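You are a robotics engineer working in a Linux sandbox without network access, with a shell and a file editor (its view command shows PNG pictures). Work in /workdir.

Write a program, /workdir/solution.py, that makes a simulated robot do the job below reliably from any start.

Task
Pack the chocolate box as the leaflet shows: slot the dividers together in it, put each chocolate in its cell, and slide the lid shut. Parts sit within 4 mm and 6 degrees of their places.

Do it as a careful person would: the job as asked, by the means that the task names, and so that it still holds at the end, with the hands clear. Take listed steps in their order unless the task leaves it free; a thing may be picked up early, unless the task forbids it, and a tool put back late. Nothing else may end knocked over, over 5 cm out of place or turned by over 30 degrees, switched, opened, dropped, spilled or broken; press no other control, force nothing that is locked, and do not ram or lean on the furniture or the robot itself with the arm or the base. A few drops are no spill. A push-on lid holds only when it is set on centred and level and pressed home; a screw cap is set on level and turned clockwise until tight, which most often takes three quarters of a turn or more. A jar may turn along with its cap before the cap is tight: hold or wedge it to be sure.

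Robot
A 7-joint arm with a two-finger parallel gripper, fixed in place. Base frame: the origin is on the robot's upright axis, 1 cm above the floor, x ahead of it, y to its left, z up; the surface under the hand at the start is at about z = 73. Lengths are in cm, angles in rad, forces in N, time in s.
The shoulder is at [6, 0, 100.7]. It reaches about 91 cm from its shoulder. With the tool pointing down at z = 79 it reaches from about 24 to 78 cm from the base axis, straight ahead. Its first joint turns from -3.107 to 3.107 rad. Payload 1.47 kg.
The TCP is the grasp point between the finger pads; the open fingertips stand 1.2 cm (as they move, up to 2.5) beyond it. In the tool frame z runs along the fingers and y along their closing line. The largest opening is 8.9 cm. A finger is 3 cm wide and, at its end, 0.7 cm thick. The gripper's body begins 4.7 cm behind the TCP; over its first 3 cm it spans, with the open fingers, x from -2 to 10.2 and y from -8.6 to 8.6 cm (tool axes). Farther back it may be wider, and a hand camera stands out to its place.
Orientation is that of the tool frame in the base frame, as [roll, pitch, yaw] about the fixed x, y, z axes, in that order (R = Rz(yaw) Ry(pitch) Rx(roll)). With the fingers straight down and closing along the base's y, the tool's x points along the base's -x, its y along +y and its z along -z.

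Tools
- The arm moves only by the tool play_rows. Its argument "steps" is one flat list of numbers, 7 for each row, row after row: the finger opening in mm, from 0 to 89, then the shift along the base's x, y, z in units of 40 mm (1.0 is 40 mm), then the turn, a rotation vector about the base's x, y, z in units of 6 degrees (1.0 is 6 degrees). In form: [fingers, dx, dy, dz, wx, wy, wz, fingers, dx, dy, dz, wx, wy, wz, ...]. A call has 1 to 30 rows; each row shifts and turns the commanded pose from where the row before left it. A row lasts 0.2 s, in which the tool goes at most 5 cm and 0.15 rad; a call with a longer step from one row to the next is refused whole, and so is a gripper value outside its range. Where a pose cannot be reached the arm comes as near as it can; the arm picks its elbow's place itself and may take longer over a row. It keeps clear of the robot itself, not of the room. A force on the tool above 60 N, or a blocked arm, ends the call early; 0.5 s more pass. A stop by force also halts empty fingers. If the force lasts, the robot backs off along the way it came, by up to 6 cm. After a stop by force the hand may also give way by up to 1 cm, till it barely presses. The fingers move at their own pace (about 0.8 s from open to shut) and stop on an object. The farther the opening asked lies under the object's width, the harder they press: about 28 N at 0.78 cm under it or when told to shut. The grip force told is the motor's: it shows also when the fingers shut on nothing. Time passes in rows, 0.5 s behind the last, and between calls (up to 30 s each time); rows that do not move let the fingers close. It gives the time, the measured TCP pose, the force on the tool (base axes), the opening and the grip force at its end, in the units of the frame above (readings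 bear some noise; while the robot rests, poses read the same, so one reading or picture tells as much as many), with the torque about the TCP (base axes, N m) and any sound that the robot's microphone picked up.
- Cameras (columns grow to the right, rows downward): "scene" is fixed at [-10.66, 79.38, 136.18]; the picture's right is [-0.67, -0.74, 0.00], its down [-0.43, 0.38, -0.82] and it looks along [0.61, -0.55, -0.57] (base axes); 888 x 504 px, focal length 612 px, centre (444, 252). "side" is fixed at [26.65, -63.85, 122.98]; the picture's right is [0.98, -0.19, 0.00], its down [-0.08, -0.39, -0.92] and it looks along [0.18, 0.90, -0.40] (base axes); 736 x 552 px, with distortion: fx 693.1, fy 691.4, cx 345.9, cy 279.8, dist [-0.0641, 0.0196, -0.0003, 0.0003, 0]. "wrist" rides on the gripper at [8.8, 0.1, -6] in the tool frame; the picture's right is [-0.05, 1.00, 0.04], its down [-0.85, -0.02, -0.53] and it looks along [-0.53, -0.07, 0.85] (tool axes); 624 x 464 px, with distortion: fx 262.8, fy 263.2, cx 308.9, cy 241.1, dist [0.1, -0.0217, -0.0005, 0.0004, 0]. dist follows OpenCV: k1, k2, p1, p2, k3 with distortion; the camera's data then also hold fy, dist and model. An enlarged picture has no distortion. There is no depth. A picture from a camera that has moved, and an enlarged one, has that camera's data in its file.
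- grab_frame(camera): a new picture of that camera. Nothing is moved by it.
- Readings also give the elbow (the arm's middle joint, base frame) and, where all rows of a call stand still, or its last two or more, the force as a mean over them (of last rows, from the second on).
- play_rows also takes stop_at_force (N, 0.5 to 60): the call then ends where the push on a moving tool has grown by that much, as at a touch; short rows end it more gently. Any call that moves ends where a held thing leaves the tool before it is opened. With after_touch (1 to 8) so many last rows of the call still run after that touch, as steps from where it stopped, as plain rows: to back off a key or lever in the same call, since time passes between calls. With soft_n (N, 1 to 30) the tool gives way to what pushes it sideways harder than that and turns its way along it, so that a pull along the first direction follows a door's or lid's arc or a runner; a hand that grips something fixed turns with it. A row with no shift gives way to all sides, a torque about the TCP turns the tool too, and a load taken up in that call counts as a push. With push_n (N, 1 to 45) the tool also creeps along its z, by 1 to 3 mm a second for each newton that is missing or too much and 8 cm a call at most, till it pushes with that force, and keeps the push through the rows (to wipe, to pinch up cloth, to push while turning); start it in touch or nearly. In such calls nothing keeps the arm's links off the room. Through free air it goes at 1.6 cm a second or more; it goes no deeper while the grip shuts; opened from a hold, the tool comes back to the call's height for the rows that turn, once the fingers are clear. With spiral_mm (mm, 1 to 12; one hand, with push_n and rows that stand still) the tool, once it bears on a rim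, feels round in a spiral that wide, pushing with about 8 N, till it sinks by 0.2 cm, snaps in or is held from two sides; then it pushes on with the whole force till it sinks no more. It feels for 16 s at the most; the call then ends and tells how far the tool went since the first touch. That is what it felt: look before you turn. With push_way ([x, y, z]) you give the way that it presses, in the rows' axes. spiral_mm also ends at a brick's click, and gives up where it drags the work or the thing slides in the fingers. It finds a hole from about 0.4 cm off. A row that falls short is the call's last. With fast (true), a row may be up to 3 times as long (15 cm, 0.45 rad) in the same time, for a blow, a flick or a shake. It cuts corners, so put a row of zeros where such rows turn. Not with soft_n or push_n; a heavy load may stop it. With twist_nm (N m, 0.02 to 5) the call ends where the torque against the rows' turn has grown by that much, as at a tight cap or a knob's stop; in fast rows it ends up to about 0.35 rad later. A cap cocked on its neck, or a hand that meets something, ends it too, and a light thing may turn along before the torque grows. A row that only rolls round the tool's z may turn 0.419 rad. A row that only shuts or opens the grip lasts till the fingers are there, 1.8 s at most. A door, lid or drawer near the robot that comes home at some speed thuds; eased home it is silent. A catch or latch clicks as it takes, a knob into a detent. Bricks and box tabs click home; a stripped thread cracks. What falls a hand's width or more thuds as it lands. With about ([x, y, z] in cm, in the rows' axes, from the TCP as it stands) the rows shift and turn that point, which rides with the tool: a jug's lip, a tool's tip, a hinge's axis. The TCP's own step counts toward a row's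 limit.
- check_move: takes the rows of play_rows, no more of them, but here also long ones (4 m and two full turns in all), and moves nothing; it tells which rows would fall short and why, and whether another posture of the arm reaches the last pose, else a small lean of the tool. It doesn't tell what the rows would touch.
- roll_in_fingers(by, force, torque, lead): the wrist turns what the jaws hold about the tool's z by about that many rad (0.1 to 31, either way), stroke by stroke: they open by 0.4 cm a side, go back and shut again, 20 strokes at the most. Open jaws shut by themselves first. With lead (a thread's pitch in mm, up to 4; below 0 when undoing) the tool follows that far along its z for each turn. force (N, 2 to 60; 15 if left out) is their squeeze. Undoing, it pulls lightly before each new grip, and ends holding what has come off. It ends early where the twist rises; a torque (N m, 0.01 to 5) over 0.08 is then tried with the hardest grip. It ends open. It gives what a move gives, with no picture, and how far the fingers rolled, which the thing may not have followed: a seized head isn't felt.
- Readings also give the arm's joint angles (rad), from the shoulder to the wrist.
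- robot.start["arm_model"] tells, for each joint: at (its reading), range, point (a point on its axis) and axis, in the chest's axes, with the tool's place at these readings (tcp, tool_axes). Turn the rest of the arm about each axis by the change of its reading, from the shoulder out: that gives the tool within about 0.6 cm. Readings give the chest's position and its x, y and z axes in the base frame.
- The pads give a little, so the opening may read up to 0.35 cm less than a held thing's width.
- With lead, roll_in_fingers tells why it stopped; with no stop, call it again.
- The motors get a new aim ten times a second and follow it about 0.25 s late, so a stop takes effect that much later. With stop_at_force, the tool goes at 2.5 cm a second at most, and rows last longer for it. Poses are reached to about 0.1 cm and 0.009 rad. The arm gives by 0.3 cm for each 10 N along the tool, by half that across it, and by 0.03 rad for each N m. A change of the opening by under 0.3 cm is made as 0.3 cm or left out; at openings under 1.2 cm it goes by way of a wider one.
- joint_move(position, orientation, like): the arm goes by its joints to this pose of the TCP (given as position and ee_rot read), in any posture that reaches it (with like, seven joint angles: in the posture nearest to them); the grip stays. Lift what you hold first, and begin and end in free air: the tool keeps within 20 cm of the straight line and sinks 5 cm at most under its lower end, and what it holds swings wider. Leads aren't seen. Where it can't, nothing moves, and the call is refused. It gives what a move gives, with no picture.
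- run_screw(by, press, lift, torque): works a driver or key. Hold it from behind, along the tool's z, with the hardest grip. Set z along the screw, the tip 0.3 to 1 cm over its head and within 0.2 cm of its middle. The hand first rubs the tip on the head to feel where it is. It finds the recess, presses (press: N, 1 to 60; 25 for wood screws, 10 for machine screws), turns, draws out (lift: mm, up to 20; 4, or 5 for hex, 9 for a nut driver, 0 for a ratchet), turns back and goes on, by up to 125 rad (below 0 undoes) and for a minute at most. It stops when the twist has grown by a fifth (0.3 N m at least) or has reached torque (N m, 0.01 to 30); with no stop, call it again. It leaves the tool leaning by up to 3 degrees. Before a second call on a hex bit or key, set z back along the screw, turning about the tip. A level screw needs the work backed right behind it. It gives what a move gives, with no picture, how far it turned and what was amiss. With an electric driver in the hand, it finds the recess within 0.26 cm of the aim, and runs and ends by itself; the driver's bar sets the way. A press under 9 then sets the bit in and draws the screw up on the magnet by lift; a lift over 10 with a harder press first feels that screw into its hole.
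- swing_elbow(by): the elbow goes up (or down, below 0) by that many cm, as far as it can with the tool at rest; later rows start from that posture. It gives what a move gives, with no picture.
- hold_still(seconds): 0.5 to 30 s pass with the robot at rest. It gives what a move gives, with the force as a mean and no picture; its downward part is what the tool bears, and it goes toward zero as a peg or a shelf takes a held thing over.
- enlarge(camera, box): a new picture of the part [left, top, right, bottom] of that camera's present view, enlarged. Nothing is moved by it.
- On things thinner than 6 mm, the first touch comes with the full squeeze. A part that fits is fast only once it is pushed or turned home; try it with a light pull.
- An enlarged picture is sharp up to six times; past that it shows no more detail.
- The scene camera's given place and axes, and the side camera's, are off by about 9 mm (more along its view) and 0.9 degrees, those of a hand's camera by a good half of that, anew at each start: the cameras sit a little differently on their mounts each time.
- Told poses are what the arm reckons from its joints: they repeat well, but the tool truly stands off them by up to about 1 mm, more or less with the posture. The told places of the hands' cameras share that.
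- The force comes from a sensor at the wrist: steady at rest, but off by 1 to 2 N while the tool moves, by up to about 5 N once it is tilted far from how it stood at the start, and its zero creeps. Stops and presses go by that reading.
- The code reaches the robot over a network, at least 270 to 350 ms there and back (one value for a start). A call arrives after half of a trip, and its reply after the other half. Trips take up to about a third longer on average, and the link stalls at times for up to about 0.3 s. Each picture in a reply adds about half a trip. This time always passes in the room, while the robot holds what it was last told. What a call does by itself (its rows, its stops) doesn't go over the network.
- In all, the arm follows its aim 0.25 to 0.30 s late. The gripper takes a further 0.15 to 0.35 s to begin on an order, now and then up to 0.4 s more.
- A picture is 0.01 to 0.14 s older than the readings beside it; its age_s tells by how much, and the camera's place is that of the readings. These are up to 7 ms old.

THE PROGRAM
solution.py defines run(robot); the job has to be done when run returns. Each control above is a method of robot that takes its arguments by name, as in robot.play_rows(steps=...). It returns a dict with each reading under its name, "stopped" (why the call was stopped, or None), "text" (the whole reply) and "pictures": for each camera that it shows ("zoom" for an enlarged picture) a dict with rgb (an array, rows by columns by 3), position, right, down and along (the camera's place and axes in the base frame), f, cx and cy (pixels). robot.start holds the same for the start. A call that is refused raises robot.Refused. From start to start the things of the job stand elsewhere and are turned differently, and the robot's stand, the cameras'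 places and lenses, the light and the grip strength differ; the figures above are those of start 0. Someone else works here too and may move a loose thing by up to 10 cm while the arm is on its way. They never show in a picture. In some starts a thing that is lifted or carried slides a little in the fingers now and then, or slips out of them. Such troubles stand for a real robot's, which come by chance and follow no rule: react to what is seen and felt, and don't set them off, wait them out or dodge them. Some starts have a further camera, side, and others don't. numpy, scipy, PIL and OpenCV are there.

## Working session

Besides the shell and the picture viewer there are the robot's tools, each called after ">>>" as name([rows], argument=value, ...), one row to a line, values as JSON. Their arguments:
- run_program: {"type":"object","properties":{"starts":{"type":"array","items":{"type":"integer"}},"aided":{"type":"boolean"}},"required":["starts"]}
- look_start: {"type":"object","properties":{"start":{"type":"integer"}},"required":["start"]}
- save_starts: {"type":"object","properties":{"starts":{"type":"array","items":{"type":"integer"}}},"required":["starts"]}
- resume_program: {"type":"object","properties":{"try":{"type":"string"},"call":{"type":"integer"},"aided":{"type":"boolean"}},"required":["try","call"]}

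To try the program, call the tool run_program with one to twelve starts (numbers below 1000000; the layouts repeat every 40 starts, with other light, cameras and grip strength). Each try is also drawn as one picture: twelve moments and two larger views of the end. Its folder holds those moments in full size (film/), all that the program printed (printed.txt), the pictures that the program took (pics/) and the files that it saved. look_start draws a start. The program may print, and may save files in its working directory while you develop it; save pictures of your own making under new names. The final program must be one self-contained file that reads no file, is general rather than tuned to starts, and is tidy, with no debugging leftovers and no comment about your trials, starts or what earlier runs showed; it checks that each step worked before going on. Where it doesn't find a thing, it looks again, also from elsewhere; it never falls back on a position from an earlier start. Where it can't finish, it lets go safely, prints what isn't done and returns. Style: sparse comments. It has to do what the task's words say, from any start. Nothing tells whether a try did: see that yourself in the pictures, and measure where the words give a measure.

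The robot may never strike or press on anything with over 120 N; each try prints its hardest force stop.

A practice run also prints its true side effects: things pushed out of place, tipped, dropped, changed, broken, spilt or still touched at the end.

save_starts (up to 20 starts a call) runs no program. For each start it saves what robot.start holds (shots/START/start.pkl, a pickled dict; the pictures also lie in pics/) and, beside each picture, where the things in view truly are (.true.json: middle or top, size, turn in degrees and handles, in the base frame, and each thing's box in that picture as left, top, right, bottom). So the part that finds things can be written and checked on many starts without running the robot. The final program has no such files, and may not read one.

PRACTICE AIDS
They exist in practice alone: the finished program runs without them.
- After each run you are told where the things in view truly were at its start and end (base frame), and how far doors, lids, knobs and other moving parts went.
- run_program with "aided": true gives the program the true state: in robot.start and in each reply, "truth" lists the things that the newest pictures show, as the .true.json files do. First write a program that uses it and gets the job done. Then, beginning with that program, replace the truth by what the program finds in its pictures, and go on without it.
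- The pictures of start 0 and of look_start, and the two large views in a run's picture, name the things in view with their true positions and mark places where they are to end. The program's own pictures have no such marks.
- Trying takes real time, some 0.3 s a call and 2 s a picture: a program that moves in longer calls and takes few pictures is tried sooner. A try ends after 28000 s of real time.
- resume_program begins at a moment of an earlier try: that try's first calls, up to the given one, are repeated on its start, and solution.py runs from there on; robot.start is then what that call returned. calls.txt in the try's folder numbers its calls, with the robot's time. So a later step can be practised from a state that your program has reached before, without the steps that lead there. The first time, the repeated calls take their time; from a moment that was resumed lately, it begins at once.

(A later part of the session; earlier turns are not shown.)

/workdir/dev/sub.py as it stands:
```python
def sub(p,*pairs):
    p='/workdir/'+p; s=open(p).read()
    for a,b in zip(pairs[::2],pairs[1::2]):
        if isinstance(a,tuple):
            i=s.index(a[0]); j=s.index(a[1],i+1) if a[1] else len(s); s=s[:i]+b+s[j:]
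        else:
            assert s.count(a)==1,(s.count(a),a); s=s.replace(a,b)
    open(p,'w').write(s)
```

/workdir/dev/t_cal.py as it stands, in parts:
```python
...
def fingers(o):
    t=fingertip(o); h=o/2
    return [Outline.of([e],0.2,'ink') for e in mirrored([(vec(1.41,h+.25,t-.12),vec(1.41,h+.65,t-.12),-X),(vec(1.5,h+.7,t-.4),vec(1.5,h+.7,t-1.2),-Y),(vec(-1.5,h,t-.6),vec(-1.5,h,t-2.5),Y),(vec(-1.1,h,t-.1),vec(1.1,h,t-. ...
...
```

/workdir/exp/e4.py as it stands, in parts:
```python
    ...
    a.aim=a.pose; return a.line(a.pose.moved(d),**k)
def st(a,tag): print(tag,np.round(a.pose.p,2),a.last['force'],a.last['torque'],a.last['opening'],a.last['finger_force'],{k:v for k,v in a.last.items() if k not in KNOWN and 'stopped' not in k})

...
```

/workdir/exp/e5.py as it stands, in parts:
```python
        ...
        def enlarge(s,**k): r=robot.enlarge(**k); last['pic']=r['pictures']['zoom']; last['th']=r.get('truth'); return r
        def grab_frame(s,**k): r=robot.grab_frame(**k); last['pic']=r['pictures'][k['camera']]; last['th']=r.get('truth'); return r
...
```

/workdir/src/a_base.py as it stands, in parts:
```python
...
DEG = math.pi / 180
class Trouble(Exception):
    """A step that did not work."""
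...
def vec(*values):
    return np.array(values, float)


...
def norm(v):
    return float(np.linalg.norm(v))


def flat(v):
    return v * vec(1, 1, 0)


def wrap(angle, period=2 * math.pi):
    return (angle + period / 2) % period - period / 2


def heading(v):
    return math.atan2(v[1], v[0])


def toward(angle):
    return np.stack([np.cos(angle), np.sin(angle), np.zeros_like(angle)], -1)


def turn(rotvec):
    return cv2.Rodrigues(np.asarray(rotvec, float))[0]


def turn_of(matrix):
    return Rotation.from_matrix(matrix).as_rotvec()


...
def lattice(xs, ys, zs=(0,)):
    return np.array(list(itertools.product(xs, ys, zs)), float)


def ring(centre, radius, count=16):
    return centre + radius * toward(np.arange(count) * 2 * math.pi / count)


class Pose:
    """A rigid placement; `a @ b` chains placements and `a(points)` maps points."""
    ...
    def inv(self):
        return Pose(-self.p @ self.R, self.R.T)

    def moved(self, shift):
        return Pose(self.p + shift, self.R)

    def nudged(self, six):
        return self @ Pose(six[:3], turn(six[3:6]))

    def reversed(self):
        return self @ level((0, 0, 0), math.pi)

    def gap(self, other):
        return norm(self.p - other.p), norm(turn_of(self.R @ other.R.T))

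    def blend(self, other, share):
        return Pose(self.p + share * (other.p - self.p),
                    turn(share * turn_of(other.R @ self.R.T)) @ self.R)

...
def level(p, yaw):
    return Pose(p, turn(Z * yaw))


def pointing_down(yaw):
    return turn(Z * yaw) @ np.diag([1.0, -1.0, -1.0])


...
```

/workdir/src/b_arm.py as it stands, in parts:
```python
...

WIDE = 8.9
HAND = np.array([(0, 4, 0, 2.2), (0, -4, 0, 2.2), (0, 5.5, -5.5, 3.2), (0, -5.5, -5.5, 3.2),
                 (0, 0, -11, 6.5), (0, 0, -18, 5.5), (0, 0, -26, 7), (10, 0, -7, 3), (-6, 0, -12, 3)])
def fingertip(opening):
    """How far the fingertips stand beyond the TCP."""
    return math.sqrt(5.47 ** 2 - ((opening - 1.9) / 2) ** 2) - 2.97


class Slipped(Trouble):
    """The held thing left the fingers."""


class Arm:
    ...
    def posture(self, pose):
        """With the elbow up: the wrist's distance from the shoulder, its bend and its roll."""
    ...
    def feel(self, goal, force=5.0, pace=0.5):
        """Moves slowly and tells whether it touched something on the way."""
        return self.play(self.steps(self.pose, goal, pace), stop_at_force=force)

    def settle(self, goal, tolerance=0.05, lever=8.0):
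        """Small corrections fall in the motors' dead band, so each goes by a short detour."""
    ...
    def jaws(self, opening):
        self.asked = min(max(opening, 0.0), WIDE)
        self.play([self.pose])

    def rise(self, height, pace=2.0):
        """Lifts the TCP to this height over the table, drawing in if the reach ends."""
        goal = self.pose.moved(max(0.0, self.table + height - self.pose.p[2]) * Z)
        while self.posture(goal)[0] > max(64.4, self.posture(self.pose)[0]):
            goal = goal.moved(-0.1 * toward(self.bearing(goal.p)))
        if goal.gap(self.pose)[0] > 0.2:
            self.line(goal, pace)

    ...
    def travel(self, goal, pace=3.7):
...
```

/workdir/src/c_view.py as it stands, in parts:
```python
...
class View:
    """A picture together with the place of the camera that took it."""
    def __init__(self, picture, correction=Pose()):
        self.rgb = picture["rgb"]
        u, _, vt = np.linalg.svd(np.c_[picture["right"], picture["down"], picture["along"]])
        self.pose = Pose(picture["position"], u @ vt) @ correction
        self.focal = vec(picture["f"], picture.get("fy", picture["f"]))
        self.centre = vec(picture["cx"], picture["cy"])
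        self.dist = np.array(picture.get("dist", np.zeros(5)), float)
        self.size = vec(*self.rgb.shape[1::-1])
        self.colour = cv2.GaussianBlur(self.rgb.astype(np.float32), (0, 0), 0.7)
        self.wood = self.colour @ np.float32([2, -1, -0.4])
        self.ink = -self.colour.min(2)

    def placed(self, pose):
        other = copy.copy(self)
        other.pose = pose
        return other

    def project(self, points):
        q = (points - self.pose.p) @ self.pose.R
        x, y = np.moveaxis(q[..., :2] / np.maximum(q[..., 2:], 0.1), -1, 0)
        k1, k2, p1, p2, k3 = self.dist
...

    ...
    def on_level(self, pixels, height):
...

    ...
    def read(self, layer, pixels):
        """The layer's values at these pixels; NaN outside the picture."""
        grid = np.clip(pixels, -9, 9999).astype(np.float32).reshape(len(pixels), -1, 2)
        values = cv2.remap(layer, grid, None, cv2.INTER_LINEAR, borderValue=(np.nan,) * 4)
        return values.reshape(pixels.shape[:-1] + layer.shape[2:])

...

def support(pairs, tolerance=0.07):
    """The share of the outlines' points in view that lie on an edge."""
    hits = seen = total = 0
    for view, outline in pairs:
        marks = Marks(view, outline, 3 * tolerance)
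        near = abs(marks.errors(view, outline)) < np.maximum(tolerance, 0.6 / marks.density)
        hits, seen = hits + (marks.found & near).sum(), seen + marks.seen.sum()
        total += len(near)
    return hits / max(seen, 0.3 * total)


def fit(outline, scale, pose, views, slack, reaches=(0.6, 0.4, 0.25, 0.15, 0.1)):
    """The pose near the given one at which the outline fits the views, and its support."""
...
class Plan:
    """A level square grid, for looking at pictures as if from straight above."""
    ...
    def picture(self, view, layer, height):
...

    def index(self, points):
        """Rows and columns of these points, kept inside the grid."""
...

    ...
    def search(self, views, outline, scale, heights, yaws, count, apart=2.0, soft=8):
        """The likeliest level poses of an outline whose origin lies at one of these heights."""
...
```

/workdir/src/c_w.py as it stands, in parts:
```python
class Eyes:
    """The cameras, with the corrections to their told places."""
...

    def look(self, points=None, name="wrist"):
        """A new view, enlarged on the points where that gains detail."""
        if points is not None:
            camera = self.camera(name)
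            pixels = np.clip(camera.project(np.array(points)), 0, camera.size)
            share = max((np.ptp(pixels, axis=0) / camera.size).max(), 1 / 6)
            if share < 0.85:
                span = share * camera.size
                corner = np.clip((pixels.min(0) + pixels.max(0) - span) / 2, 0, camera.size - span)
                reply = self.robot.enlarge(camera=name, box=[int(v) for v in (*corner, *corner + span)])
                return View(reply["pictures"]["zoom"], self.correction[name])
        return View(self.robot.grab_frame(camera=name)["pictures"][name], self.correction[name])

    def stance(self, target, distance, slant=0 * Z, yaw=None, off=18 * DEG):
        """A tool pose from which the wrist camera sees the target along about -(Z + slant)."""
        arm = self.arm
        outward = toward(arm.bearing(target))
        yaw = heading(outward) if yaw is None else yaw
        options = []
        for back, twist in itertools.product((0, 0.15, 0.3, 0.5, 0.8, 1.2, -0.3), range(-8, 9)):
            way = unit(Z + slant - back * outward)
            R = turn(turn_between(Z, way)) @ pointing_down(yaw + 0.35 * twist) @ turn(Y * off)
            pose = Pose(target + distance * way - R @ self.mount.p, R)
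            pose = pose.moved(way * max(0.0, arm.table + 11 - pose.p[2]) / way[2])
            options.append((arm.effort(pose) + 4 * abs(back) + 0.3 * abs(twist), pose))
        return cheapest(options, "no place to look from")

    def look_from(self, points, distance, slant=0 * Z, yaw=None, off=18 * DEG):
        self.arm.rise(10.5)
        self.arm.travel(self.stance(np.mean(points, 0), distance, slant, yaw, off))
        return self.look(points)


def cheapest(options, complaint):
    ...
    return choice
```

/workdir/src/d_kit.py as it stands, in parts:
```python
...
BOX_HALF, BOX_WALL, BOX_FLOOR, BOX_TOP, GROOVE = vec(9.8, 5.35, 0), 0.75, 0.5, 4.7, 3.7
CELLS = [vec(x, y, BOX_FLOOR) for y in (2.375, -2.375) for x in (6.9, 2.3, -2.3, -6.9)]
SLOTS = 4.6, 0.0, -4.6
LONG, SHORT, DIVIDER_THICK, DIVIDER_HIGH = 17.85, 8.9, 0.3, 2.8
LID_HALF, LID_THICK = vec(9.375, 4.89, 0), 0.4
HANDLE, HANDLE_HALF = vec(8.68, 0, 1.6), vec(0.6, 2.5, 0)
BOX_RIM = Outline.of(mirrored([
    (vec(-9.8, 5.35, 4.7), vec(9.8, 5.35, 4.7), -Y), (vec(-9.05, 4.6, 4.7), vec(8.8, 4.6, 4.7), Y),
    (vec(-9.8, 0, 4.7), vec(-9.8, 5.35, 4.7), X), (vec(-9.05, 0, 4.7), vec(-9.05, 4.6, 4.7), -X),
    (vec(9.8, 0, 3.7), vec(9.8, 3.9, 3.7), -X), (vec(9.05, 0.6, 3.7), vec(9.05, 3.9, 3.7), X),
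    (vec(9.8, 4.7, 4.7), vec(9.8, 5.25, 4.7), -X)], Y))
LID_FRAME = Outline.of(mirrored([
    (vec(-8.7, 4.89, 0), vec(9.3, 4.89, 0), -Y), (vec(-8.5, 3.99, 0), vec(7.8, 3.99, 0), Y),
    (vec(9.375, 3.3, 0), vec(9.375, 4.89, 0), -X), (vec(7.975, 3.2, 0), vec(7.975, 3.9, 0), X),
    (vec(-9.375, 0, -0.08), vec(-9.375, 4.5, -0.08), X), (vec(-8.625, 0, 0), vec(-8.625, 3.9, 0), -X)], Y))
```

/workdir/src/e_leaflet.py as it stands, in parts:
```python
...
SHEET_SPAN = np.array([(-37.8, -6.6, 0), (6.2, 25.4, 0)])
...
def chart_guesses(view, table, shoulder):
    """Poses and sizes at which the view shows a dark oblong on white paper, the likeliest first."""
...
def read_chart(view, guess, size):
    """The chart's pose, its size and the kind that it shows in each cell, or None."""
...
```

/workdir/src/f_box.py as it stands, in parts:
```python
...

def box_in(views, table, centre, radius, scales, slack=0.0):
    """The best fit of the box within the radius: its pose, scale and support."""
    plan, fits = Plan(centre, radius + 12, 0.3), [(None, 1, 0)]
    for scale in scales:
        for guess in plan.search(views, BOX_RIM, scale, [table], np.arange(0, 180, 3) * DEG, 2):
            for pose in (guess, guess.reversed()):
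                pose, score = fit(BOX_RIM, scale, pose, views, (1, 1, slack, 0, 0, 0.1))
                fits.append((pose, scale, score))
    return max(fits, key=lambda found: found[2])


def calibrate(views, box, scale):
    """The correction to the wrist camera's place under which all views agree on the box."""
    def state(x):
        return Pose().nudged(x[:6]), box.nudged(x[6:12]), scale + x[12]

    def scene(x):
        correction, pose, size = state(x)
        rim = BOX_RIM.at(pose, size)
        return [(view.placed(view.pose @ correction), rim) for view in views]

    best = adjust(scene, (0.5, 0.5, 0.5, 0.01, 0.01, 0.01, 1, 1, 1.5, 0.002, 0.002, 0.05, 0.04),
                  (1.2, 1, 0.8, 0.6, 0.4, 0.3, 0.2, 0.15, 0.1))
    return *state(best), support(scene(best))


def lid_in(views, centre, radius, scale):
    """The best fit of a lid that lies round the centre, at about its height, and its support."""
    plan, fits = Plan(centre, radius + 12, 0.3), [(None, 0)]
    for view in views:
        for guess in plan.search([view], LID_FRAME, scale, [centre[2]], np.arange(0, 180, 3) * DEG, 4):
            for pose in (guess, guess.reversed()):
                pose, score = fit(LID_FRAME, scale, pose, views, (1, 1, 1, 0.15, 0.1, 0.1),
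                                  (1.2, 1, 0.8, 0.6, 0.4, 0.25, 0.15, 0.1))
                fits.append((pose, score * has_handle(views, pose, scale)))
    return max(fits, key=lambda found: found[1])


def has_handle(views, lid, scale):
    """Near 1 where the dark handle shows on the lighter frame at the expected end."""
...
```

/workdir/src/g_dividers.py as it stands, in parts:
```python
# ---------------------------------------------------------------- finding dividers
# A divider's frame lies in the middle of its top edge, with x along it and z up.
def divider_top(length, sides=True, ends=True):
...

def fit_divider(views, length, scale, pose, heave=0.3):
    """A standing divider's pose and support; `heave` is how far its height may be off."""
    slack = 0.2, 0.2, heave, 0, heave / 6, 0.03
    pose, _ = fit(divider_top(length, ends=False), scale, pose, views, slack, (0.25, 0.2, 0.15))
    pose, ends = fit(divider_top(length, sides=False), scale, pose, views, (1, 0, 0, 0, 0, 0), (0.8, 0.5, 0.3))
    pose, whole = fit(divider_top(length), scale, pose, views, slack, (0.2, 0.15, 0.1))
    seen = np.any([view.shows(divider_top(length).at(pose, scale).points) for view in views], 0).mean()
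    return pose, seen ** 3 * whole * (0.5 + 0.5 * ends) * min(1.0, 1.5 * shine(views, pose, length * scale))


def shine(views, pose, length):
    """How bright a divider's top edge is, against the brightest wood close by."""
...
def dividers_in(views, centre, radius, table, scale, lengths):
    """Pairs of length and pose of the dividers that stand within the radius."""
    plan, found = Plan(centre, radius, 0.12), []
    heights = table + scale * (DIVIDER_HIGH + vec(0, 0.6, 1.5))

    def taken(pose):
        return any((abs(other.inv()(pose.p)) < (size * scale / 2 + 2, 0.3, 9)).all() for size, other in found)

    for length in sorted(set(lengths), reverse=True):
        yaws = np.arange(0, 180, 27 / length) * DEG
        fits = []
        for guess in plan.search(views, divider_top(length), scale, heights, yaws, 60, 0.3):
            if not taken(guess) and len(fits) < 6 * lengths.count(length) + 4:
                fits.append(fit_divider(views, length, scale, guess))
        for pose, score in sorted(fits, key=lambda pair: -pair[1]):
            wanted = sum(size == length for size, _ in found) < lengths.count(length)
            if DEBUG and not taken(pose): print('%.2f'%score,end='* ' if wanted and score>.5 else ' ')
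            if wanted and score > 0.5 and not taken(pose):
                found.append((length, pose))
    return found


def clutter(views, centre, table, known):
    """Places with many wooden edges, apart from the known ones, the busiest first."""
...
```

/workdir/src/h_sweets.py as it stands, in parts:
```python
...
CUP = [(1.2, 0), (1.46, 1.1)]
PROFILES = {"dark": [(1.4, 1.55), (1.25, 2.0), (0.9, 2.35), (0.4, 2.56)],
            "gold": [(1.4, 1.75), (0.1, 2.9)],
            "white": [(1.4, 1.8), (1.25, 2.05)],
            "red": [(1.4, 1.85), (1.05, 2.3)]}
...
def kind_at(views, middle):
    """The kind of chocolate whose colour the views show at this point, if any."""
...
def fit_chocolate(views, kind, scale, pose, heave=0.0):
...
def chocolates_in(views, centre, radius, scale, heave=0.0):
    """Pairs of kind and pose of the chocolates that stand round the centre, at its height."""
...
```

```bash
cd /workdir/dev && python - <<'E'
from sub import sub
sub('src/c_view.py','''        self.ink = -self.colour.min(2)
''','''        self.ink = -self.colour.min(2)
        self.hidden = np.zeros(self.rgb.shape[:2], np.uint8)

    def hide(self, corners):
        """Leaves out what lies behind the convex body with these corners."""
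        pixels = np.clip(self.project(corners), -9999, 9999).astype(np.int32)
        cv2.fillConvexPoly(self.hidden, cv2.convexHull(pixels), 1)
''','''        return values.reshape(pixels''','''        values[cv2.remap(self.hidden, grid, None, cv2.INTER_NEAREST) > 0] = np.nan
        return values.reshape(pixels''','NaN outside the picture','NaN where they are not in view','def support(pairs, tolerance=0.07)','def support(pairs, tolerance=0.085)')
sub('src/c_w.py',('    def look(self','    def stance'),'''    def picture(self, points, name):
        if points is not None:
            camera = self.camera(name)
            pixels = np.clip(camera.project(np.array(points)), 0, camera.size)
            share = max((np.ptp(pixels, axis=0) / camera.size).max(), 1 / 6)
            if share < 0.85:
                span = share * camera.size
                corner = np.clip((pixels.min(0) + pixels.max(0) - span) / 2, 0, camera.size - span)
                box = [int(v) for v in (*corner, *corner + span)]
                return self.robot.enlarge(camera=name, box=box)["pictures"]["zoom"]
        return self.robot.grab_frame(camera=name)["pictures"][name]

    def look(self, points=None, name="wrist"):
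        """A new view, enlarged on the points where that gains detail."""
        view = View(self.picture(points, name), self.correction[name])
        half, tip = self.arm.opening / 2, fingertip(self.arm.opening)
        finger = np.vstack([lattice((-1.6, 1.6), (half - 0.12, half + thick), (tip - back,))
                            for thick, back in ((0.9, -0.1), (1.5, 0.7), (4.0, 6.0))])
        for side in (1, -1):
            view.hide(self.arm.pose(finger * (1, side, 1)))
        return view

''','self.arm.rise(10.5)','self.arm.rise(CARRY)')
sub('src/b_arm.py','WIDE = 8.9\n','WIDE, HOVER, CARRY = 8.9, 8.8, 10.5\n','''class Slipped''','''def finger_room(pose, opening, points):
    """How far the points stay from the fingers."""
    local = pose.inv()(np.reshape(points, (-1, 3)))
    x, y, z = abs(local[:, 0]), abs(local[:, 1]) - opening / 2, local[:, 2] - fingertip(opening)
    plate = np.max([x - 1.5, y - 0.7, z], 0)
    backing = np.max([x - 0.85, y - 1.35, z + 0.75], 0)
    return np.minimum(plate, backing).min(initial=9.0)


def grips(tip, width, yaws=(0, math.pi)):
    """Tool poses that put the fingertips at this point of a part, each with the cost of its lean."""
    for yaw, lean in itertools.product(yaws, range(-35, 36, 5)):
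        R = pointing_down(yaw) @ turn(Y * lean * DEG)
        yield abs(lean) / 10, Pose(tip - R[:, 2] * fingertip(width), R)


def skewed(pose, degrees):
    """The pose leant across the closing line; a light part follows the pads as it is lifted."""
    return pose @ Pose(2 * Z, turn(X * degrees * DEG)) @ Pose(-2 * Z)


class Slipped''')
sub('src/g_dividers.py','if wanted and score > 0.5 and','if wanted and score > 0.45 and')
E
cat > ../src/j_job.py <<'E'
# ---------------------------------------------------------------- the bench

def around(pose, half, margin, height=0.0):
    return pose(lattice((-half[0] - margin, half[0] + margin), (-half[1] - margin, half[1] + margin), (height,)))


class Bench:
    """What is known of the work place, and the handling that all steps share."""

    def __init__(self, robot):
        self.arm = Arm(robot)
        self.eyes = Eyes(self.arm)
        scene = self.eyes.camera("scene")
        self.middle = self.arm.bearing(scene.on_level([scene.centre], self.arm.table)[0])
        self.overview, self.box, self.scale, self.kinds, self.source = [], None, 0.96, None, None

    def survey(self, shift=0.0, radius=62):
        """Looks down on the table from three high places."""
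        arm, views = self.arm, []
        arm.jaws(WIDE)
        bearings = self.middle + (shift + vec(-30, 0, 30)) * DEG
        for bearing in bearings[::1 if arm.bearing(arm.pose.p) < bearings[1] else -1]:
            spot = flat(arm.shoulder) + radius * toward(bearing) + arm.table * Z
            views.append(self.eyes.look_from(ring(spot, 60), 50, off=22 * DEG))
        self.overview = views
        return views

    def surveys(self):
        """The overview at hand, then fresh ones from other places."""
        if self.overview:
            yield self.overview
        for shift, radius in ((0, 62), (15, 48), (-50, 60), (50, 60)):
            yield self.survey(shift, radius)

    def read_leaflet(self):
        arm, eyes = self.arm, self.eyes

        def charts(view):
            readings = (read_chart(view, *guess) for guess in chart_guesses(view, arm.table, arm.shoulder))
            return filter(None, readings)

        fixed = [eyes.camera(name) for name in eyes.fixed]
        for view in itertools.chain(fixed, itertools.chain.from_iterable(self.surveys())):
            for pose, size, _ in charts(view):
                arm.leaflet = pose, size * SHEET_SPAN
                close = eyes.look_from(ring(pose.p, 20), 46, -0.45 * toward(arm.bearing(pose.p)), off=8 * DEG)
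                for pose, size, self.kinds in charts(close):
                    arm.leaflet = pose, size * SHEET_SPAN
                    return
        raise Trouble("the leaflet's chart cannot be read")

    def measure_box(self):
        """Finds the box, and by it the kit's scale, the table's height and the wrist camera's place."""
        arm, eyes = self.arm, self.eyes
        for overview in self.surveys():
            fits = [box_in([view], arm.table, view.on_level([view.centre], arm.table)[0], 36, self.scale, 2.0)
                    for view in overview]
            box, score = max(fits, key=lambda found: found[1])
            if score < 0.45:
                continue
            box = level(flat(box.p) + arm.table * Z, box.yaw)
            corners, bearing = around(box, BOX_HALF, 2, 3), arm.bearing(box.p)
            views = [eyes.look_from(corners, distance, turn(Z * bearing) @ slant, bearing + yaw)
                     for distance, slant, yaw in ((36, 0 * Z, -1.2), (17, -0.45 * Y, -0.5), (16, 0.4 * X, 0),
                                                  (30, 0.45 * Y, 0.5), (20, 0 * Z, 1.3))]
            correction, box, scale, score = max((calibrate(views + overview, pose, self.scale)
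                                                 for pose in (box, box.reversed())), key=lambda found: found[3])
            note('calibration', score, scale * 19.6, box.p, box.yaw / DEG, correction.p)
            if score > 0.6:
                self.box, self.scale, arm.table, eyes.correction["wrist"] = box, scale, box.p[2], correction
                self.overview = [view.placed(view.pose @ correction) for view in overview]
                return
        raise Trouble("the box cannot be found")

    def track_box(self, view):
        """Updates the box's place from a view; False if it is not where it was."""
        box, score = fit(BOX_RIM, self.scale, self.box, [view], (0.5, 0.5, 0.1, 0, 0, 0.04))
        note('box', score, box.p - self.box.p, level=2)
        if score > 0.62:
            self.box = box
        return score > 0.62

    def look_at_box(self, slant=0 * Z, distance=20):
        """A close view of the box, which is searched for if it has been moved."""
        for attempt in range(3):
            corners = around(self.box, BOX_HALF, 1, 3)
            view = self.eyes.look_from(corners, distance, self.box.R @ slant)
            if self.track_box(view):
                return view
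            wide = self.eyes.look_from(ring(self.box.p, 24), 36 + 6 * attempt)
            box, score = box_in([wide], self.arm.table, self.box.p, 14 + 6 * attempt, self.scale)
            note('box searched', score, box.p - self.box.p)
            if score > 0.5:
                self.box = box if box.x @ self.box.x > 0 else box.reversed()
        raise Trouble("the box has gone out of sight")

    def box_points(self):
        return BOX_RIM.at(self.box, self.scale).points

    def hover(self, pose, opening):
        """Brings the empty hand over a grip."""
        arm = self.arm
        arm.rise(CARRY)
        arm.asked = opening
        arm.travel(self.above(pose, HOVER))

    def above(self, pose, height):
        return pose.moved((self.arm.table + height - pose.p[2]) * Z)

    def take(self, pose, width, closed=0.0, slack=0.35):
        """Goes down from over the grip, shuts the fingers and checks what is between them."""
        arm, opening = self.arm, self.arm.asked
        arm.settle(self.above(pose, arm.pose.p[2] - arm.table), 0.07, 4)
        if arm.feel(pose, 4.5) and arm.pose.p[2] > pose.p[2] + 0.3:
            raise Trouble("the fingers met something on the way down")
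        arm.jaws(closed)
        self.source = arm.pose, opening
        note('took', arm.opening, width, arm.reply['finger_force'], arm.pose.p - pose.p, level=2)
        if abs(arm.opening - width) > slack or arm.reply["finger_force"] < 1.2:
            raise Trouble("the fingers did not get hold of the part")

    def let_go(self, opening):
        self.arm.jaws(opening)
        self.source = None

    def put_back(self):
        """Returns what the fingers hold to where it came from and lifts the hand."""
        arm = self.arm
        if self.source:
            pose, opening = self.source
            try:
                if arm.pose.gap(pose)[0] > 0.5:
                    arm.rise(CARRY, 1.0)
                    arm.travel(self.above(pose, CARRY), 2.5)
                    arm.settle(self.above(pose, HOVER))
                    arm.feel(pose)
            except Trouble as trouble:
                print(f"While putting a part back: {trouble}.")
            self.let_go(opening)
        arm.rise(CARRY)


E
cat > ../src/k_steps.py <<'E'
# ---------------------------------------------------------------- the steps

class Step:
    """A piece of the job: `act` works at it and `done` looks whether it is finished."""

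    name, tries = "", 6

    def __init__(self, bench):
        self.bench, self.arm, self.eyes, self.scale = bench, bench.arm, bench.eyes, bench.scale

    def run(self):
        for _ in range(self.tries):
            try:
                self.act()
            except Trouble as trouble:
                print(f"{self.name}: {trouble}.")
                note('at', self.arm.pose.p, self.arm.reply['time'], self.arm.reply['stopped'])
                if isinstance(trouble, Slipped) and self.bench.source:
                    self.bench.let_go(self.bench.source[1])
                self.bench.put_back()
            if self.done():
                return
        raise Trouble("it did not work after several attempts")


def bare_table(view, plan, box, scale):
    """Each grid point's distance from anything but the table top and the box."""
    colour = np.log(cv2.GaussianBlur(plan.picture(view, view.colour, box.p[2]), (0, 0), 0.8) + 8)
    tint = np.dstack([colour[..., 0] - colour[..., 1], colour[..., 2] - colour[..., 1], colour[..., 1]])
    beyond = (abs(box.inv()(plan.ground)) - scale * BOX_HALF)[..., :2].max(2)
    usual = np.nanmedian(tint[(beyond > 2) & (beyond < 7)], 0)
    bare = (abs(tint - usual + (0, 0, 0.15)) < (0.06, 0.06, 0.4)).all(2)
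    bare = ndimage.median_filter(bare, 3) | (beyond < 1.8)
    return ndimage.distance_transform_edt(np.pad(bare, 1))[1:-1, 1:-1] * plan.cell


class PlaceBox(Step):
    """Turns the box, only if need be, so that the lid can be slid in."""

    name, tries = "Making room for the lid", 3

    def awkward(self, box):
        def at(x, yaws):
            return min(self.arm.effort(box @ Pose(vec(x, 0, 8), pointing_down(yaw))) for yaw in yaws)

        across = math.pi / 2, -math.pi / 2
        lid = min(at(10, [yaw]) + at(30, [yaw]) for yaw in across)
        return lid if math.isinf(lid) else lid + at(-7, across) + at(0, (0, math.pi))

    def done(self):
        return self.awkward(self.bench.box) < 4

    def act(self):
        bench, arm = self.bench, self.arm
        if self.done():
            return
        arm.asked = WIDE
        goal, grip, lift = self.choose(self.eyes.look_from(ring(bench.box.p, 40), 42))
        bench.look_at_box()
        note('moving box', goal.p - bench.box.p, wrap(goal.yaw - bench.box.yaw) / DEG, lift)
        bench.hover(bench.box @ grip, 1.9)
        if not bench.track_box(self.eyes.look()):
            raise Trouble("the box is no longer where it was")
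        bench.take(bench.box @ grip, BOX_WALL * self.scale)
        try:
            arm.line(arm.pose.moved(lift * Z), 1.0)
            arm.line((goal @ grip).moved(lift * Z), 1.2)
            arm.feel(goal @ grip, 6, 0.3)
        finally:
            held = arm.pose @ grip.inv()
            bench.box = level(flat(held.p) + arm.table * Z, held.yaw)
            bench.let_go(1.9)
            bench.look_at_box()

    def choose(self, view):
        """The nearest easy place for the box, the grip on its wall and how high to lift it."""
        box, scale = self.bench.box, self.scale
        plan = Plan(box.p, 30, 0.3)
        free = bare_table(view, plan, box, scale)
        foot = scale * BOX_HALF * lattice(np.linspace(-1, 1, 15), np.linspace(-1, 1, 9))
        walls = [pair for side in (1, -1) for pair in grips(scale * vec(0, side * 4.975, 3.55), BOX_WALL)]
        places = []
        for shift, degrees in itertools.product(lattice(range(-12, 13, 2), range(-12, 13, 2)), range(-140, 141, 10)):
            goal = level(box.p + shift, box.yaw + degrees * DEG)
            room = free[plan.index(goal(foot))].min()
            if room > 0.8:
                cost = 0.1 * norm(shift) + (norm(shift) > 4.5) + abs(degrees) / 60 + max(0, 1.8 - room)
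                places.append((cost, goal))
        options = []
        for cost, goal in sorted(places, key=lambda place: place[0]):
            if options and cost > min(option[0] for option in options):
                break
            cost += self.awkward(goal)
            if math.isfinite(cost):
                way = [box.blend(goal, share) for share in np.linspace(0, 1, 11)]
                clear = min(free[plan.index(pose(foot))].min() for pose in way) > 0.6
                options += [(cost + 2 * (not clear) + lean + self.arm.effort(*(pose @ grip for pose in way[::2])) / 3,
                             (goal, grip, 0.7 if clear else 4.8)) for lean, grip in walls if lean < 1.6]
        return cheapest(options, "there is no room to turn the box")


class Divider(Step):
    """Takes a divider off the block and pushes it down between the box's ribs."""

    def __init__(self, bench, stock, length, x):
        super().__init__(bench)
        self.stock, self.length = stock, length
        self.name = "The long divider" if length == LONG else f"Short divider {SLOTS.index(x) + 1}"
        self.seat = level(self.scale * vec(x, 0, BOX_FLOOR + DIVIDER_HIGH), 0 if length == LONG else math.pi / 2)
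        self.in_slot = None

    def done(self):
        view = self.bench.look_at_box(self.slant())
        seat, fits = self.bench.box @ self.seat, []
        for height, pitch in itertools.product(np.arange(0, 2.9, 0.4), (0, -1.4, 1.4)):
            guess = seat.nudged(vec(0, 0, height, 0, pitch / self.length, 0))
            pose, score = fit(divider_top(self.length, ends=False), self.scale, guess, [view],
                              (0, 0, 0.3, 0, 0.08, 0), (0.25, 0.2, 0.15, 0.1))
            fits.append((score * min(1.0, 1.5 * shine([view], pose, 0.8 * self.length)), pose))
        score, pose = max(fits, key=lambda pair: pair[0])
        self.in_slot = pose if score > 0.5 else None
        note(self.name, score, pose.p[2] - seat.p[2], pose.tilt)
        return score > 0.5 and pose.p[2] - seat.p[2] + abs(pose.x[2]) * self.length / 2 < 0.28

    def slant(self):
        """Looking across the divider shows how high it stands."""
        outward = self.bench.box.R.T @ toward(self.arm.bearing(self.bench.box.p))
        return 0.55 * self.seat.y * (1 if self.seat.y @ outward > 0 else -1)

    def act(self):
        if self.in_slot is None:
            self.insert(self.fetch())
        else:
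            self.press()

    def seats(self, grip):
        seat = self.bench.box @ self.seat
        return [(self.arm.effort(pose @ grip, self.bench.above(pose @ grip, CARRY)), pose)
                for pose in (seat, seat.reversed())]

    def choose(self, standing):
        options = []
        for length, part in standing:
            if length != self.length:
                continue
            others = [divider_top(size).at(pose, self.scale).points for size, pose in standing if pose is not part]
            obstacles = np.vstack(others + [self.bench.box_points()])
            spots = (2.3, -2.3, 0, 6.7, -6.7) if length == LONG else (2.2, -2.2, 0)
            for x, depth in itertools.product(spots, (1.1, 0.6)):
                for lean, grip in grips(vec(x * self.scale, 0, -depth), DIVIDER_THICK):
                    cost = (lean + min(cost for cost, _ in self.seats(grip)) + (depth < 1) + 0.4 * abs(abs(x) - 2.2)
                            + 0.7 * (x * grip.x[0] > 0))
                    for skew in (0, 4, -4, 8, -8, 12, -12):
                        pose = skewed(part @ grip, skew)
                        effort = self.arm.effort(pose, self.bench.above(pose, HOVER))
                        room = finger_room(pose, 1.3, obstacles)
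                        if math.isfinite(effort) and room > 0.05:
                            options.append((cost + effort + abs(skew) / 2 + 8 * max(0, 0.35 - room), (part, grip, skew)))
                            break
        return cheapest(options, "no divider can be gripped")

    def fetch(self):
        bench = self.bench
        part, grip, skew = self.choose(self.stock.find(self.length))
        note('grip', grip.p, grip.tilt / DEG, skew, level=2)
        bench.hover(skewed(part @ grip, skew), 1.3)
        view = self.eyes.look(around(part, (self.length / 2, 0), 1))
        part, score = fit_divider([view], self.length, self.scale, part, 0, False)
        note('hover', score, level=2)
        if score < 0.45:
            raise Trouble("the divider is no longer where it was")
        bench.take(skewed(part @ grip, skew), DIVIDER_THICK * self.scale, slack=0.17 + abs(skew) / 40)
        grip = part.inv() @ skewed(self.arm.pose, -skew)
        self.arm.rise(CARRY, 1.0)
        return grip

    def insert(self, grip):
        bench, arm, scale = self.bench, self.arm, self.scale
        seat = bench.box.inv() @ cheapest(self.seats(grip), "the slot is out of reach")
        clear = (BOX_TOP - BOX_FLOOR) * scale + 0.5
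        arm.travel(bench.above(bench.box @ seat @ grip, CARRY), 3.0)
        for aside, along in ((0, 0), (0, 0), (0.1, 0.1), (-0.1, -0.1), (0.15, -0.2), (-0.15, 0.2)):
            arm.line((bench.box @ seat @ grip).moved(clear * Z))
            view = self.eyes.look()
            if not bench.track_box(view):
                bench.look_at_box()
                arm.travel(bench.above(bench.box @ seat @ grip, CARRY), 3.0)
                continue
            grip = self.in_hand(view, grip)
            goal = bench.box @ seat @ grip.moved(vec(along, aside, 0))
            arm.settle(goal.moved(clear * Z), 0.08)
            if not arm.feel(goal.moved((DIVIDER_HIGH * scale + 0.4) * Z)):
                arm.settle(goal.moved((DIVIDER_HIGH * scale + 0.4) * Z), 0.045, self.length / 2)
                arm.feel(goal.moved(-0.1 * Z), 6, 0.3)
            note('gap', arm.pose.p - goal.p, arm.reply['force'], level=2)
            if arm.pose.p[2] - goal.p[2] < 1.9:
                return bench.let_go(1.3)
            note('blocked', arm.pose.p - goal.p)
        raise Trouble("the divider does not go between the ribs")

    def in_hand(self, view, grip):
        """The grip as it is now, since the divider may have slid."""
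        expected = self.arm.pose @ grip.inv()
        part, score = fit(divider_top(self.length), self.scale, expected, [view],
                          (0.5, 0.1, 0.15, 0, 0.02, 0.01), (0.3, 0.2, 0.15, 0.1))
        note('in hand', score, expected.inv()(part.p), turn_of(expected.R.T @ part.R), level=2)
        if self.arm.opening < 0.12:
            raise Slipped("the divider is no longer in the fingers")
        return part.inv() @ self.arm.pose if score > 0.5 else grip

    def press(self):
        """Presses a divider that stands high in its slot with the shut fingertips."""
        bench, arm, top = self.bench, self.arm, self.in_slot
        x = math.copysign(min(abs(top.x[2]) * 30, 0.25 * self.length), top.x[2])
        seat = bench.box @ self.seat
        poses = [(lean, seat @ grip) for lean, grip in grips(x * X, 0, np.arange(4) * math.pi / 2)]
        pose = cheapest([(3 * lean + arm.effort(pose), pose) for lean, pose in poses], "the slot is out of reach")
        arm.asked = 0
        arm.travel(bench.above(pose, CARRY))
        arm.feel(pose.moved(-0.4 * Z), 15, 0.3)


class DividerStock:
    """The dividers that are not yet in the box."""

    def __init__(self, bench):
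        self.bench, self.spot, self.across = bench, None, None

    def spots(self):
        bench = self.bench
        if self.spot is not None:
            yield self.spot
        for views in bench.surveys():
            known = [(bench.box.p, 13)] + [(spot, 13) for spot in (lid_spot(bench, views), sweets_spot(bench, views))
                                           if spot is not None]
            yield from clutter(views, bench.box.p, bench.arm.table, known)[:2]

    def find(self, length):
        bench = self.bench
        bench.arm.asked = WIDE
        for spot in self.spots():
            if bench.arm.radius(spot) > 92:
                continue
            across = toward(bench.arm.bearing(spot) + 0.9) if self.across is None else self.across
            views = [bench.eyes.look_from(ring(spot, 14), 27, slant * across) for slant in (-0.3, 0.3)]
            if self.across is None:
                views.append(bench.eyes.look_from(ring(spot, 14), 27, 0.3 * np.cross(across, Z)))
            found = dividers_in(views, spot, 16, bench.arm.table, bench.scale, [length, SHORT, SHORT, SHORT])
            found = [(size, pose) for size, pose in found if (abs(bench.box.inv()(pose.p)) > BOX_HALF)[:2].any()]
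            note('dividers', len(found), level=2)
            if any(size == length for size, _ in found):
                self.spot, self.across = np.mean([pose.p for _, pose in found], 0), found[0][1].y
                return found
        raise Trouble("no such divider is to be seen")


def sweets_spot(bench, views, kind=None):
    """The middle of the chocolates that the overview shows outside the box."""
    height = bench.arm.table + PLATTER * bench.scale
    found = [pair for view in views
             for pair in chocolates_in([view], view.on_level([view.centre * (1, 0.8)], height)[0], 34, bench.scale)]
    spots = np.array([pose.p for sort, pose in found if sort in ((kind,) if kind else ("red", "gold"))
                      and (abs(bench.box.inv()(pose.p)) > BOX_HALF + 1)[:2].any()]).reshape(-1, 3)
    if not len(spots):
        return None
    near = np.linalg.norm(spots[:, None] - spots, axis=2) < 18
    return spots[near[near.sum(1).argmax()]].mean(0)


def lid_spot(bench, views):
    height = bench.arm.table + 1.4
    lid, score = max((lid_in([view], view.on_level([view.centre * (1, 0.8)], height)[0], 34, bench.scale)
                      for view in views), key=lambda found: found[1])
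    return lid.p if score > 0.65 else None


class Platter:
    """The chocolates that are not yet in the box."""

    def __init__(self, bench):
        self.bench, self.spot = bench, None

    def spots(self, kind):
        if self.spot is not None:
            yield self.spot
        for views in self.bench.surveys():
            spot = sweets_spot(self.bench, views, None if self.spot is None else kind)
            if spot is not None:
                yield spot

    def find(self, kind):
        bench = self.bench
        bench.arm.asked = WIDE
        for spot in self.spots(kind):
            view = bench.eyes.look_from(ring(spot, 15), 28)
            found = [(sort, pose) for sort, pose in chocolates_in([view], spot, 18, bench.scale)
                     if (abs(bench.box.inv()(pose.p)) > BOX_HALF + 1)[:2].any()]
            note('sweets', len(found), level=2)
            if any(sort == kind for sort, _ in found):
                self.spot = np.mean([pose.p for _, pose in found], 0)
                return found
        raise Trouble(f"no {kind} chocolate is to be seen")


class Chocolate(Step):
    """Takes a chocolate gently and lets it into its cell from just above the dividers."""

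    def __init__(self, bench, platter, index):
        super().__init__(bench)
        self.platter, self.kind, self.cell = platter, bench.kinds[index], self.scale * CELLS[index]
        self.name = f"Chocolate {index + 1} ({self.kind})"
        self.width = 2.8 * self.scale
        self.tip = (1.17 if self.kind == "dark" else 1.27) * self.scale * Z
        self.in_cell = None

    def done(self):
        view = self.bench.look_at_box()
        cell = self.bench.box(self.cell)
        pose, score = fit_chocolate([view], self.kind, self.scale, Pose(cell))
        there = score > 0.6 and kind_at([view], pose(1.9 * self.scale * Z)) == self.kind
        self.in_cell = pose if there else None
        note(self.name, score, there, (pose.p - cell) @ self.bench.box.R)
        return there and norm(pose.p - cell) < 0.36

    def act(self):
        if self.in_cell is None:
            self.insert(self.fetch())

    def drops(self, grip):
        """Tool poses that hold the chocolate over its cell, with the fingers closing along the box."""
        by_wall = self.cell[0] < -5
        lowest = (BOX_TOP - 0.6 if by_wall else BOX_FLOOR + DIVIDER_HIGH) * self.scale + 0.15
        foot = flat(self.cell) + 0.1 * by_wall * X + (lowest + 1.2 * math.sin(grip.tilt)) * Z - self.tip
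        poses = [self.bench.box @ level(foot, yaw - heading(grip.y)) @ grip for yaw in (0, math.pi)]
        return [(self.arm.effort(pose, self.bench.above(pose, CARRY)), pose) for pose in poses]

    def choose(self, sweets):
        options = []
        for kind, part in sweets:
            if kind != self.kind:
                continue
            others = [ring(pose(self.scale * height * Z), self.scale * radius) for sort, pose in sweets
                      if pose is not part for radius, height in CUP + PROFILES[sort]]
            obstacles = np.vstack(others + [self.bench.box_points()])
            for lean, grip in grips(self.tip, self.width, np.arange(24) * 15 * DEG):
                pose = part @ grip
                room = finger_room(pose, self.width + 0.8, obstacles)
                if room > 0.05:
                    cost = 1.5 * lean + self.arm.effort(pose, self.bench.above(pose, HOVER)) + 4 * max(0, 0.7 - room)
                    options.append((cost + 0.1 * abs(self.arm.posture(pose)[2]), (part, grip)))
        return cheapest(options, "no such chocolate can be gripped")

    def fetch(self):
        bench = self.bench
        part, grip = self.choose(self.platter.find(self.kind))
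        bench.hover(part @ grip, self.width + 0.8)
        view = self.eyes.look(ring(part(Z), 4))
        seen, score = fit_chocolate([view], self.kind, self.scale, part)
        note('hover', score, seen.p - part.p, grip.tilt / DEG, level=2)
        if score < 0.55 or kind_at([view], seen(1.9 * self.scale * Z)) != self.kind:
            raise Trouble("the chocolate is no longer where it was")
        bench.take(seen @ grip, self.width, self.width - 0.2)
        grip = seen.inv() @ self.arm.pose
        self.arm.rise(CARRY, 1.0)
        return grip.moved(-grip.y * (grip.p @ grip.y))

    def insert(self, grip):
        bench, arm = self.bench, self.arm
        for _ in range(3):
            arm.travel(bench.above(cheapest(self.drops(grip), "the cell is out of reach"), CARRY), 3.0)
            if bench.track_box(self.eyes.look()):
                goal = min((pose for _, pose in self.drops(grip)), key=lambda pose: pose.gap(arm.pose)[1])
                ready = bench.above(goal, max(BOX_TOP + 3.0, goal.p[2] - arm.table))
                arm.line(ready, 1.0)
                arm.settle(ready, 0.05, 3)
                arm.feel(goal, 4.5, 0.3)
                note('drop', arm.pose.p - goal.p, arm.reply['stopped'], arm.reply['finger_force'], level=2)
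                return bench.let_go(self.width + 0.25)
            bench.look_at_box()
        raise Trouble("the box does not stay in view")


class Lid(Step):
    """Takes the lid by its handle, feeds it into the grooves and pushes it shut."""

    name = "The lid"

    def __init__(self, bench):
        super().__init__(bench)
        self.shut = Pose(self.scale * vec(BOX_WALL - BOX_HALF[0] + LID_HALF[0], 0, GROOVE + LID_THICK))
        self.width = 2 * HANDLE_HALF[0] * self.scale
        self.spot, self.in_grooves = None, None

    def find(self):
        bench = self.bench
        self.arm.asked = WIDE
        for spot in itertools.chain([self.spot], (lid_spot(bench, views) for views in bench.surveys())):
            if spot is not None:
                across = toward(self.arm.bearing(spot) + math.pi / 2)
                views = [self.eyes.look_from(ring(spot, 13), 27, slant * across) for slant in (-0.3, 0.3)]
                lid, score = lid_in(views, spot, 12, self.scale)
                note('lid', score, level=2)
                if score > 0.65:
                    self.spot = lid.p
                    return lid
        raise Trouble("the lid is not to be seen")

    def grips(self):
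        return grips(self.scale * flat(HANDLE) + 0.3 * Z, self.width)

    def in_box(self, out, lift=0.0):
        """The lid's pose when it lacks this much of being shut."""
        return self.bench.box @ self.shut.moved(out * X + lift * Z)

    def choose(self, lid):
        options = []
        for (lean, grip), skew in itertools.product(self.grips(), range(-15, 16, 3)):
            grip = grip.moved((1.15 * math.sin(grip.tilt) + abs(skew) / 45) * Z)
            pose = skewed(lid @ grip, skew)
            cost = lean + abs(skew) / 3 + self.arm.effort(pose, self.bench.above(pose, HOVER))
            cost += self.arm.effort(self.in_box(0) @ grip, self.in_box(20) @ grip)
            options.append((cost, (grip, skew)))
        return cheapest(options, "the lid's handle is out of reach")

    def act(self):
        if self.in_grooves is None:
            self.feed(self.fetch())
        else:
            self.push()

    def fetch(self):
        bench, arm = self.bench, self.arm
        lid = self.find()
        grip, skew = self.choose(lid)
        note('lid grip', grip.tilt / DEG, skew, lid.tilt / DEG)
        bench.hover(skewed(lid @ grip, skew), self.width + 1.3)
        lid, score = fit(LID_FRAME, self.scale, lid, [self.eyes.look()], (0.5, 0.5, 0.05, 0, 0, 0.04))
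        note('hover', score, level=2)
        if score < 0.55:
            raise Trouble("the lid is no longer where it was")
        bench.take(skewed(lid @ grip, skew), self.width, slack=0.4)
        grip = lid.inv() @ skewed(arm.pose, -skew)
        arm.rise(CARRY + 2, 1.0)
        return grip

    def in_hand(self, grip):
        expected = self.arm.pose @ grip.inv()
        lid, score = fit(LID_FRAME, self.scale, expected, [self.eyes.look()], (0.1, 0.4, 0.3, 0.08, 0.05, 0.02),
                         (1.0, 0.7, 0.5, 0.3, 0.2, 0.1))
        note('lid in hand', score, expected.inv()(lid.p), turn_of(expected.R.T @ lid.R))
        if score < 0.5:
            raise Trouble("the lid does not sit right in the fingers")
        return lid.inv() @ self.arm.pose

    def feed(self, grip):
        bench, arm = self.bench, self.arm
        mouth = (2 * BOX_HALF[0] - BOX_WALL) * self.scale
        arm.travel(bench.above(self.in_box(mouth + 0.8) @ grip, CARRY + 2), 2.5)
        grip = self.in_hand(grip)
        arm.line(self.in_box(mouth + 0.8, 0.15) @ grip, 1.0)
        grip = self.in_hand(grip)
        arm.settle(self.in_box(mouth + 0.5, 0.15) @ grip, 0.05, 18)
        for name in self.eyes.fixed:
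            self.eyes.look(ring(bench.box(10 * X + 4 * Z), 14), name)
        arm.feel(self.in_box(mouth - 1.5, 0.1) @ grip, 5, 0.25)
        note('fed', arm.reply['force'], arm.reply['stopped'])
        arm.feel(self.in_box(mouth - 8, 0.05) @ grip, 6, 0.5)
        note('fed', arm.reply['force'], arm.reply['stopped'])
        self.spot = (arm.pose @ grip.inv()).p
        bench.let_go(self.width + 1.3)

    def push(self):
        bench, arm = self.bench, self.arm
        out = self.in_grooves
        grip = cheapest([(3 * lean + arm.effort(self.in_box(0) @ grip, self.in_box(out) @ grip), grip.moved(0.3 * Z))
                         for lean, grip in self.grips()], "the lid's handle is out of reach")
        arm.asked = self.width + 1.6
        arm.travel(bench.above(self.in_box(out) @ grip, CARRY))
        if arm.feel(self.in_box(out) @ grip):
            raise Trouble("the fingers met something on the way down")
        arm.feel(self.in_box(-1.0) @ grip, 10, 0.5)
        note('pushed', arm.reply['force'], arm.reply['text'][-200:])
        arm.line(arm.pose.moved(0.5 * bench.box.x))

    def done(self):
        view = self.bench.look_at_box(distance=28)
        fits = [fit(LID_FRAME, self.scale, self.in_box(out), [view], (0.6, 0.05, 0, 0, 0, 0)) for out in np.arange(0, 18, 0.7)]
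        lid, score = max(((lid, score * has_handle([view], lid, self.scale)) for lid, score in fits), key=lambda found: found[1])
        out = self.in_box(0).inv()(lid.p)[0]
        self.in_grooves = out if score > 0.5 else None
        note('lid at', score, out)
        return score > 0.5 and out < 0.2


def run(robot):
    bench = Bench(robot)
    doing = "Looking over the table"
    try:
        bench.survey()
        bench.read_leaflet()
        bench.measure_box()
        stock, platter = DividerStock(bench), Platter(bench)
        steps = [PlaceBox(bench), Divider(bench, stock, LONG, 0.0)]
        steps += [Divider(bench, stock, SHORT, x) for x in SLOTS]
        steps += [Chocolate(bench, platter, index) for index in range(len(CELLS))]
        steps += [PlaceBox(bench), Lid(bench)]
        for step in steps:
            doing = step.name
            step.run()
        print("The box is packed and its lid is shut.")
    except (Trouble, robot.Refused) as trouble:
        print(f"Not done from this step on. {doing}: {trouble}.")
    bench.put_back()
E
python - <<'E'
from sub import sub
sub('src/f_box.py',('def box_in','def calibrate'),'''def box_in(views, table, centre, radius, scale, heave=0.0):
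    """The best fit of the box within the radius, and its support."""
    plan, fits = Plan(centre, radius + 12, 0.3), [(Pose(centre), 0)]
    for guess in plan.search(views, BOX_RIM, scale, [table], np.arange(0, 180, 3) * DEG, 4):
        fits += [fit(BOX_RIM, scale, pose, views, (1, 1, heave, 0, 0, 0.1)) for pose in (guess, guess.reversed())]
    return max(fits, key=lambda found: found[1])


''','[(None, 0)]','[(Pose(centre), 0)]')
sub('src/g_dividers.py','def fit_divider(views, length, scale, pose, heave=0.3):','def fit_divider(views, length, scale, pose, heave=0.3, entire=True):','seen ** 3 * whole','seen ** (3 * entire) * whole')
sub('src/h_sweets.py','CUP = [','PLATTER = 0.6\nCUP = [')
E
cat > ../src/a_debug.py <<'E'
DEBUG = 0
NOTES = []
VERBOSE = 1


def note(*items, level=1):
    def text(v):
        if isinstance(v, (np.ndarray, list, tuple)):
            return '[' + ' '.join(text(u) for u in v) + ']'
        return ('%.3f' % v if abs(v) < 0.02 else '%.2f' % v) if isinstance(v, (float, np.floating)) else str(v)
    line = ' '.join(text(v) for v in items)
    NOTES.append('#%d ' % len(CALLS) + line)
    if level <= VERBOSE:
        print(NOTES[-1])


CALLS = []
E
cat > ../exp/spy.py <<'E'


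import pickle, traceback
real_run = run
class Spy:
    def __init__(s, robot): s.r = robot; s.start = robot.start; s.Refused = robot.Refused
    def __getattr__(s, name):
        def call(**k):
            r = getattr(s.r, name)(**k)
            CALLS.append(dict({a: b for a, b in r.items() if a != 'pictures'}, name=name, args=k))
            return r
        return call
def run(robot):
    try: real_run(Spy(robot))
    except Exception: print(traceback.format_exc()[-900:])
    open('notes.txt', 'w').write('\n'.join(NOTES) + '\n'); pickle.dump(CALLS, open('calls.pkl', 'wb'))
E
bash ../build.sh exp/spy.py
```

```text
1562 solution.py
```

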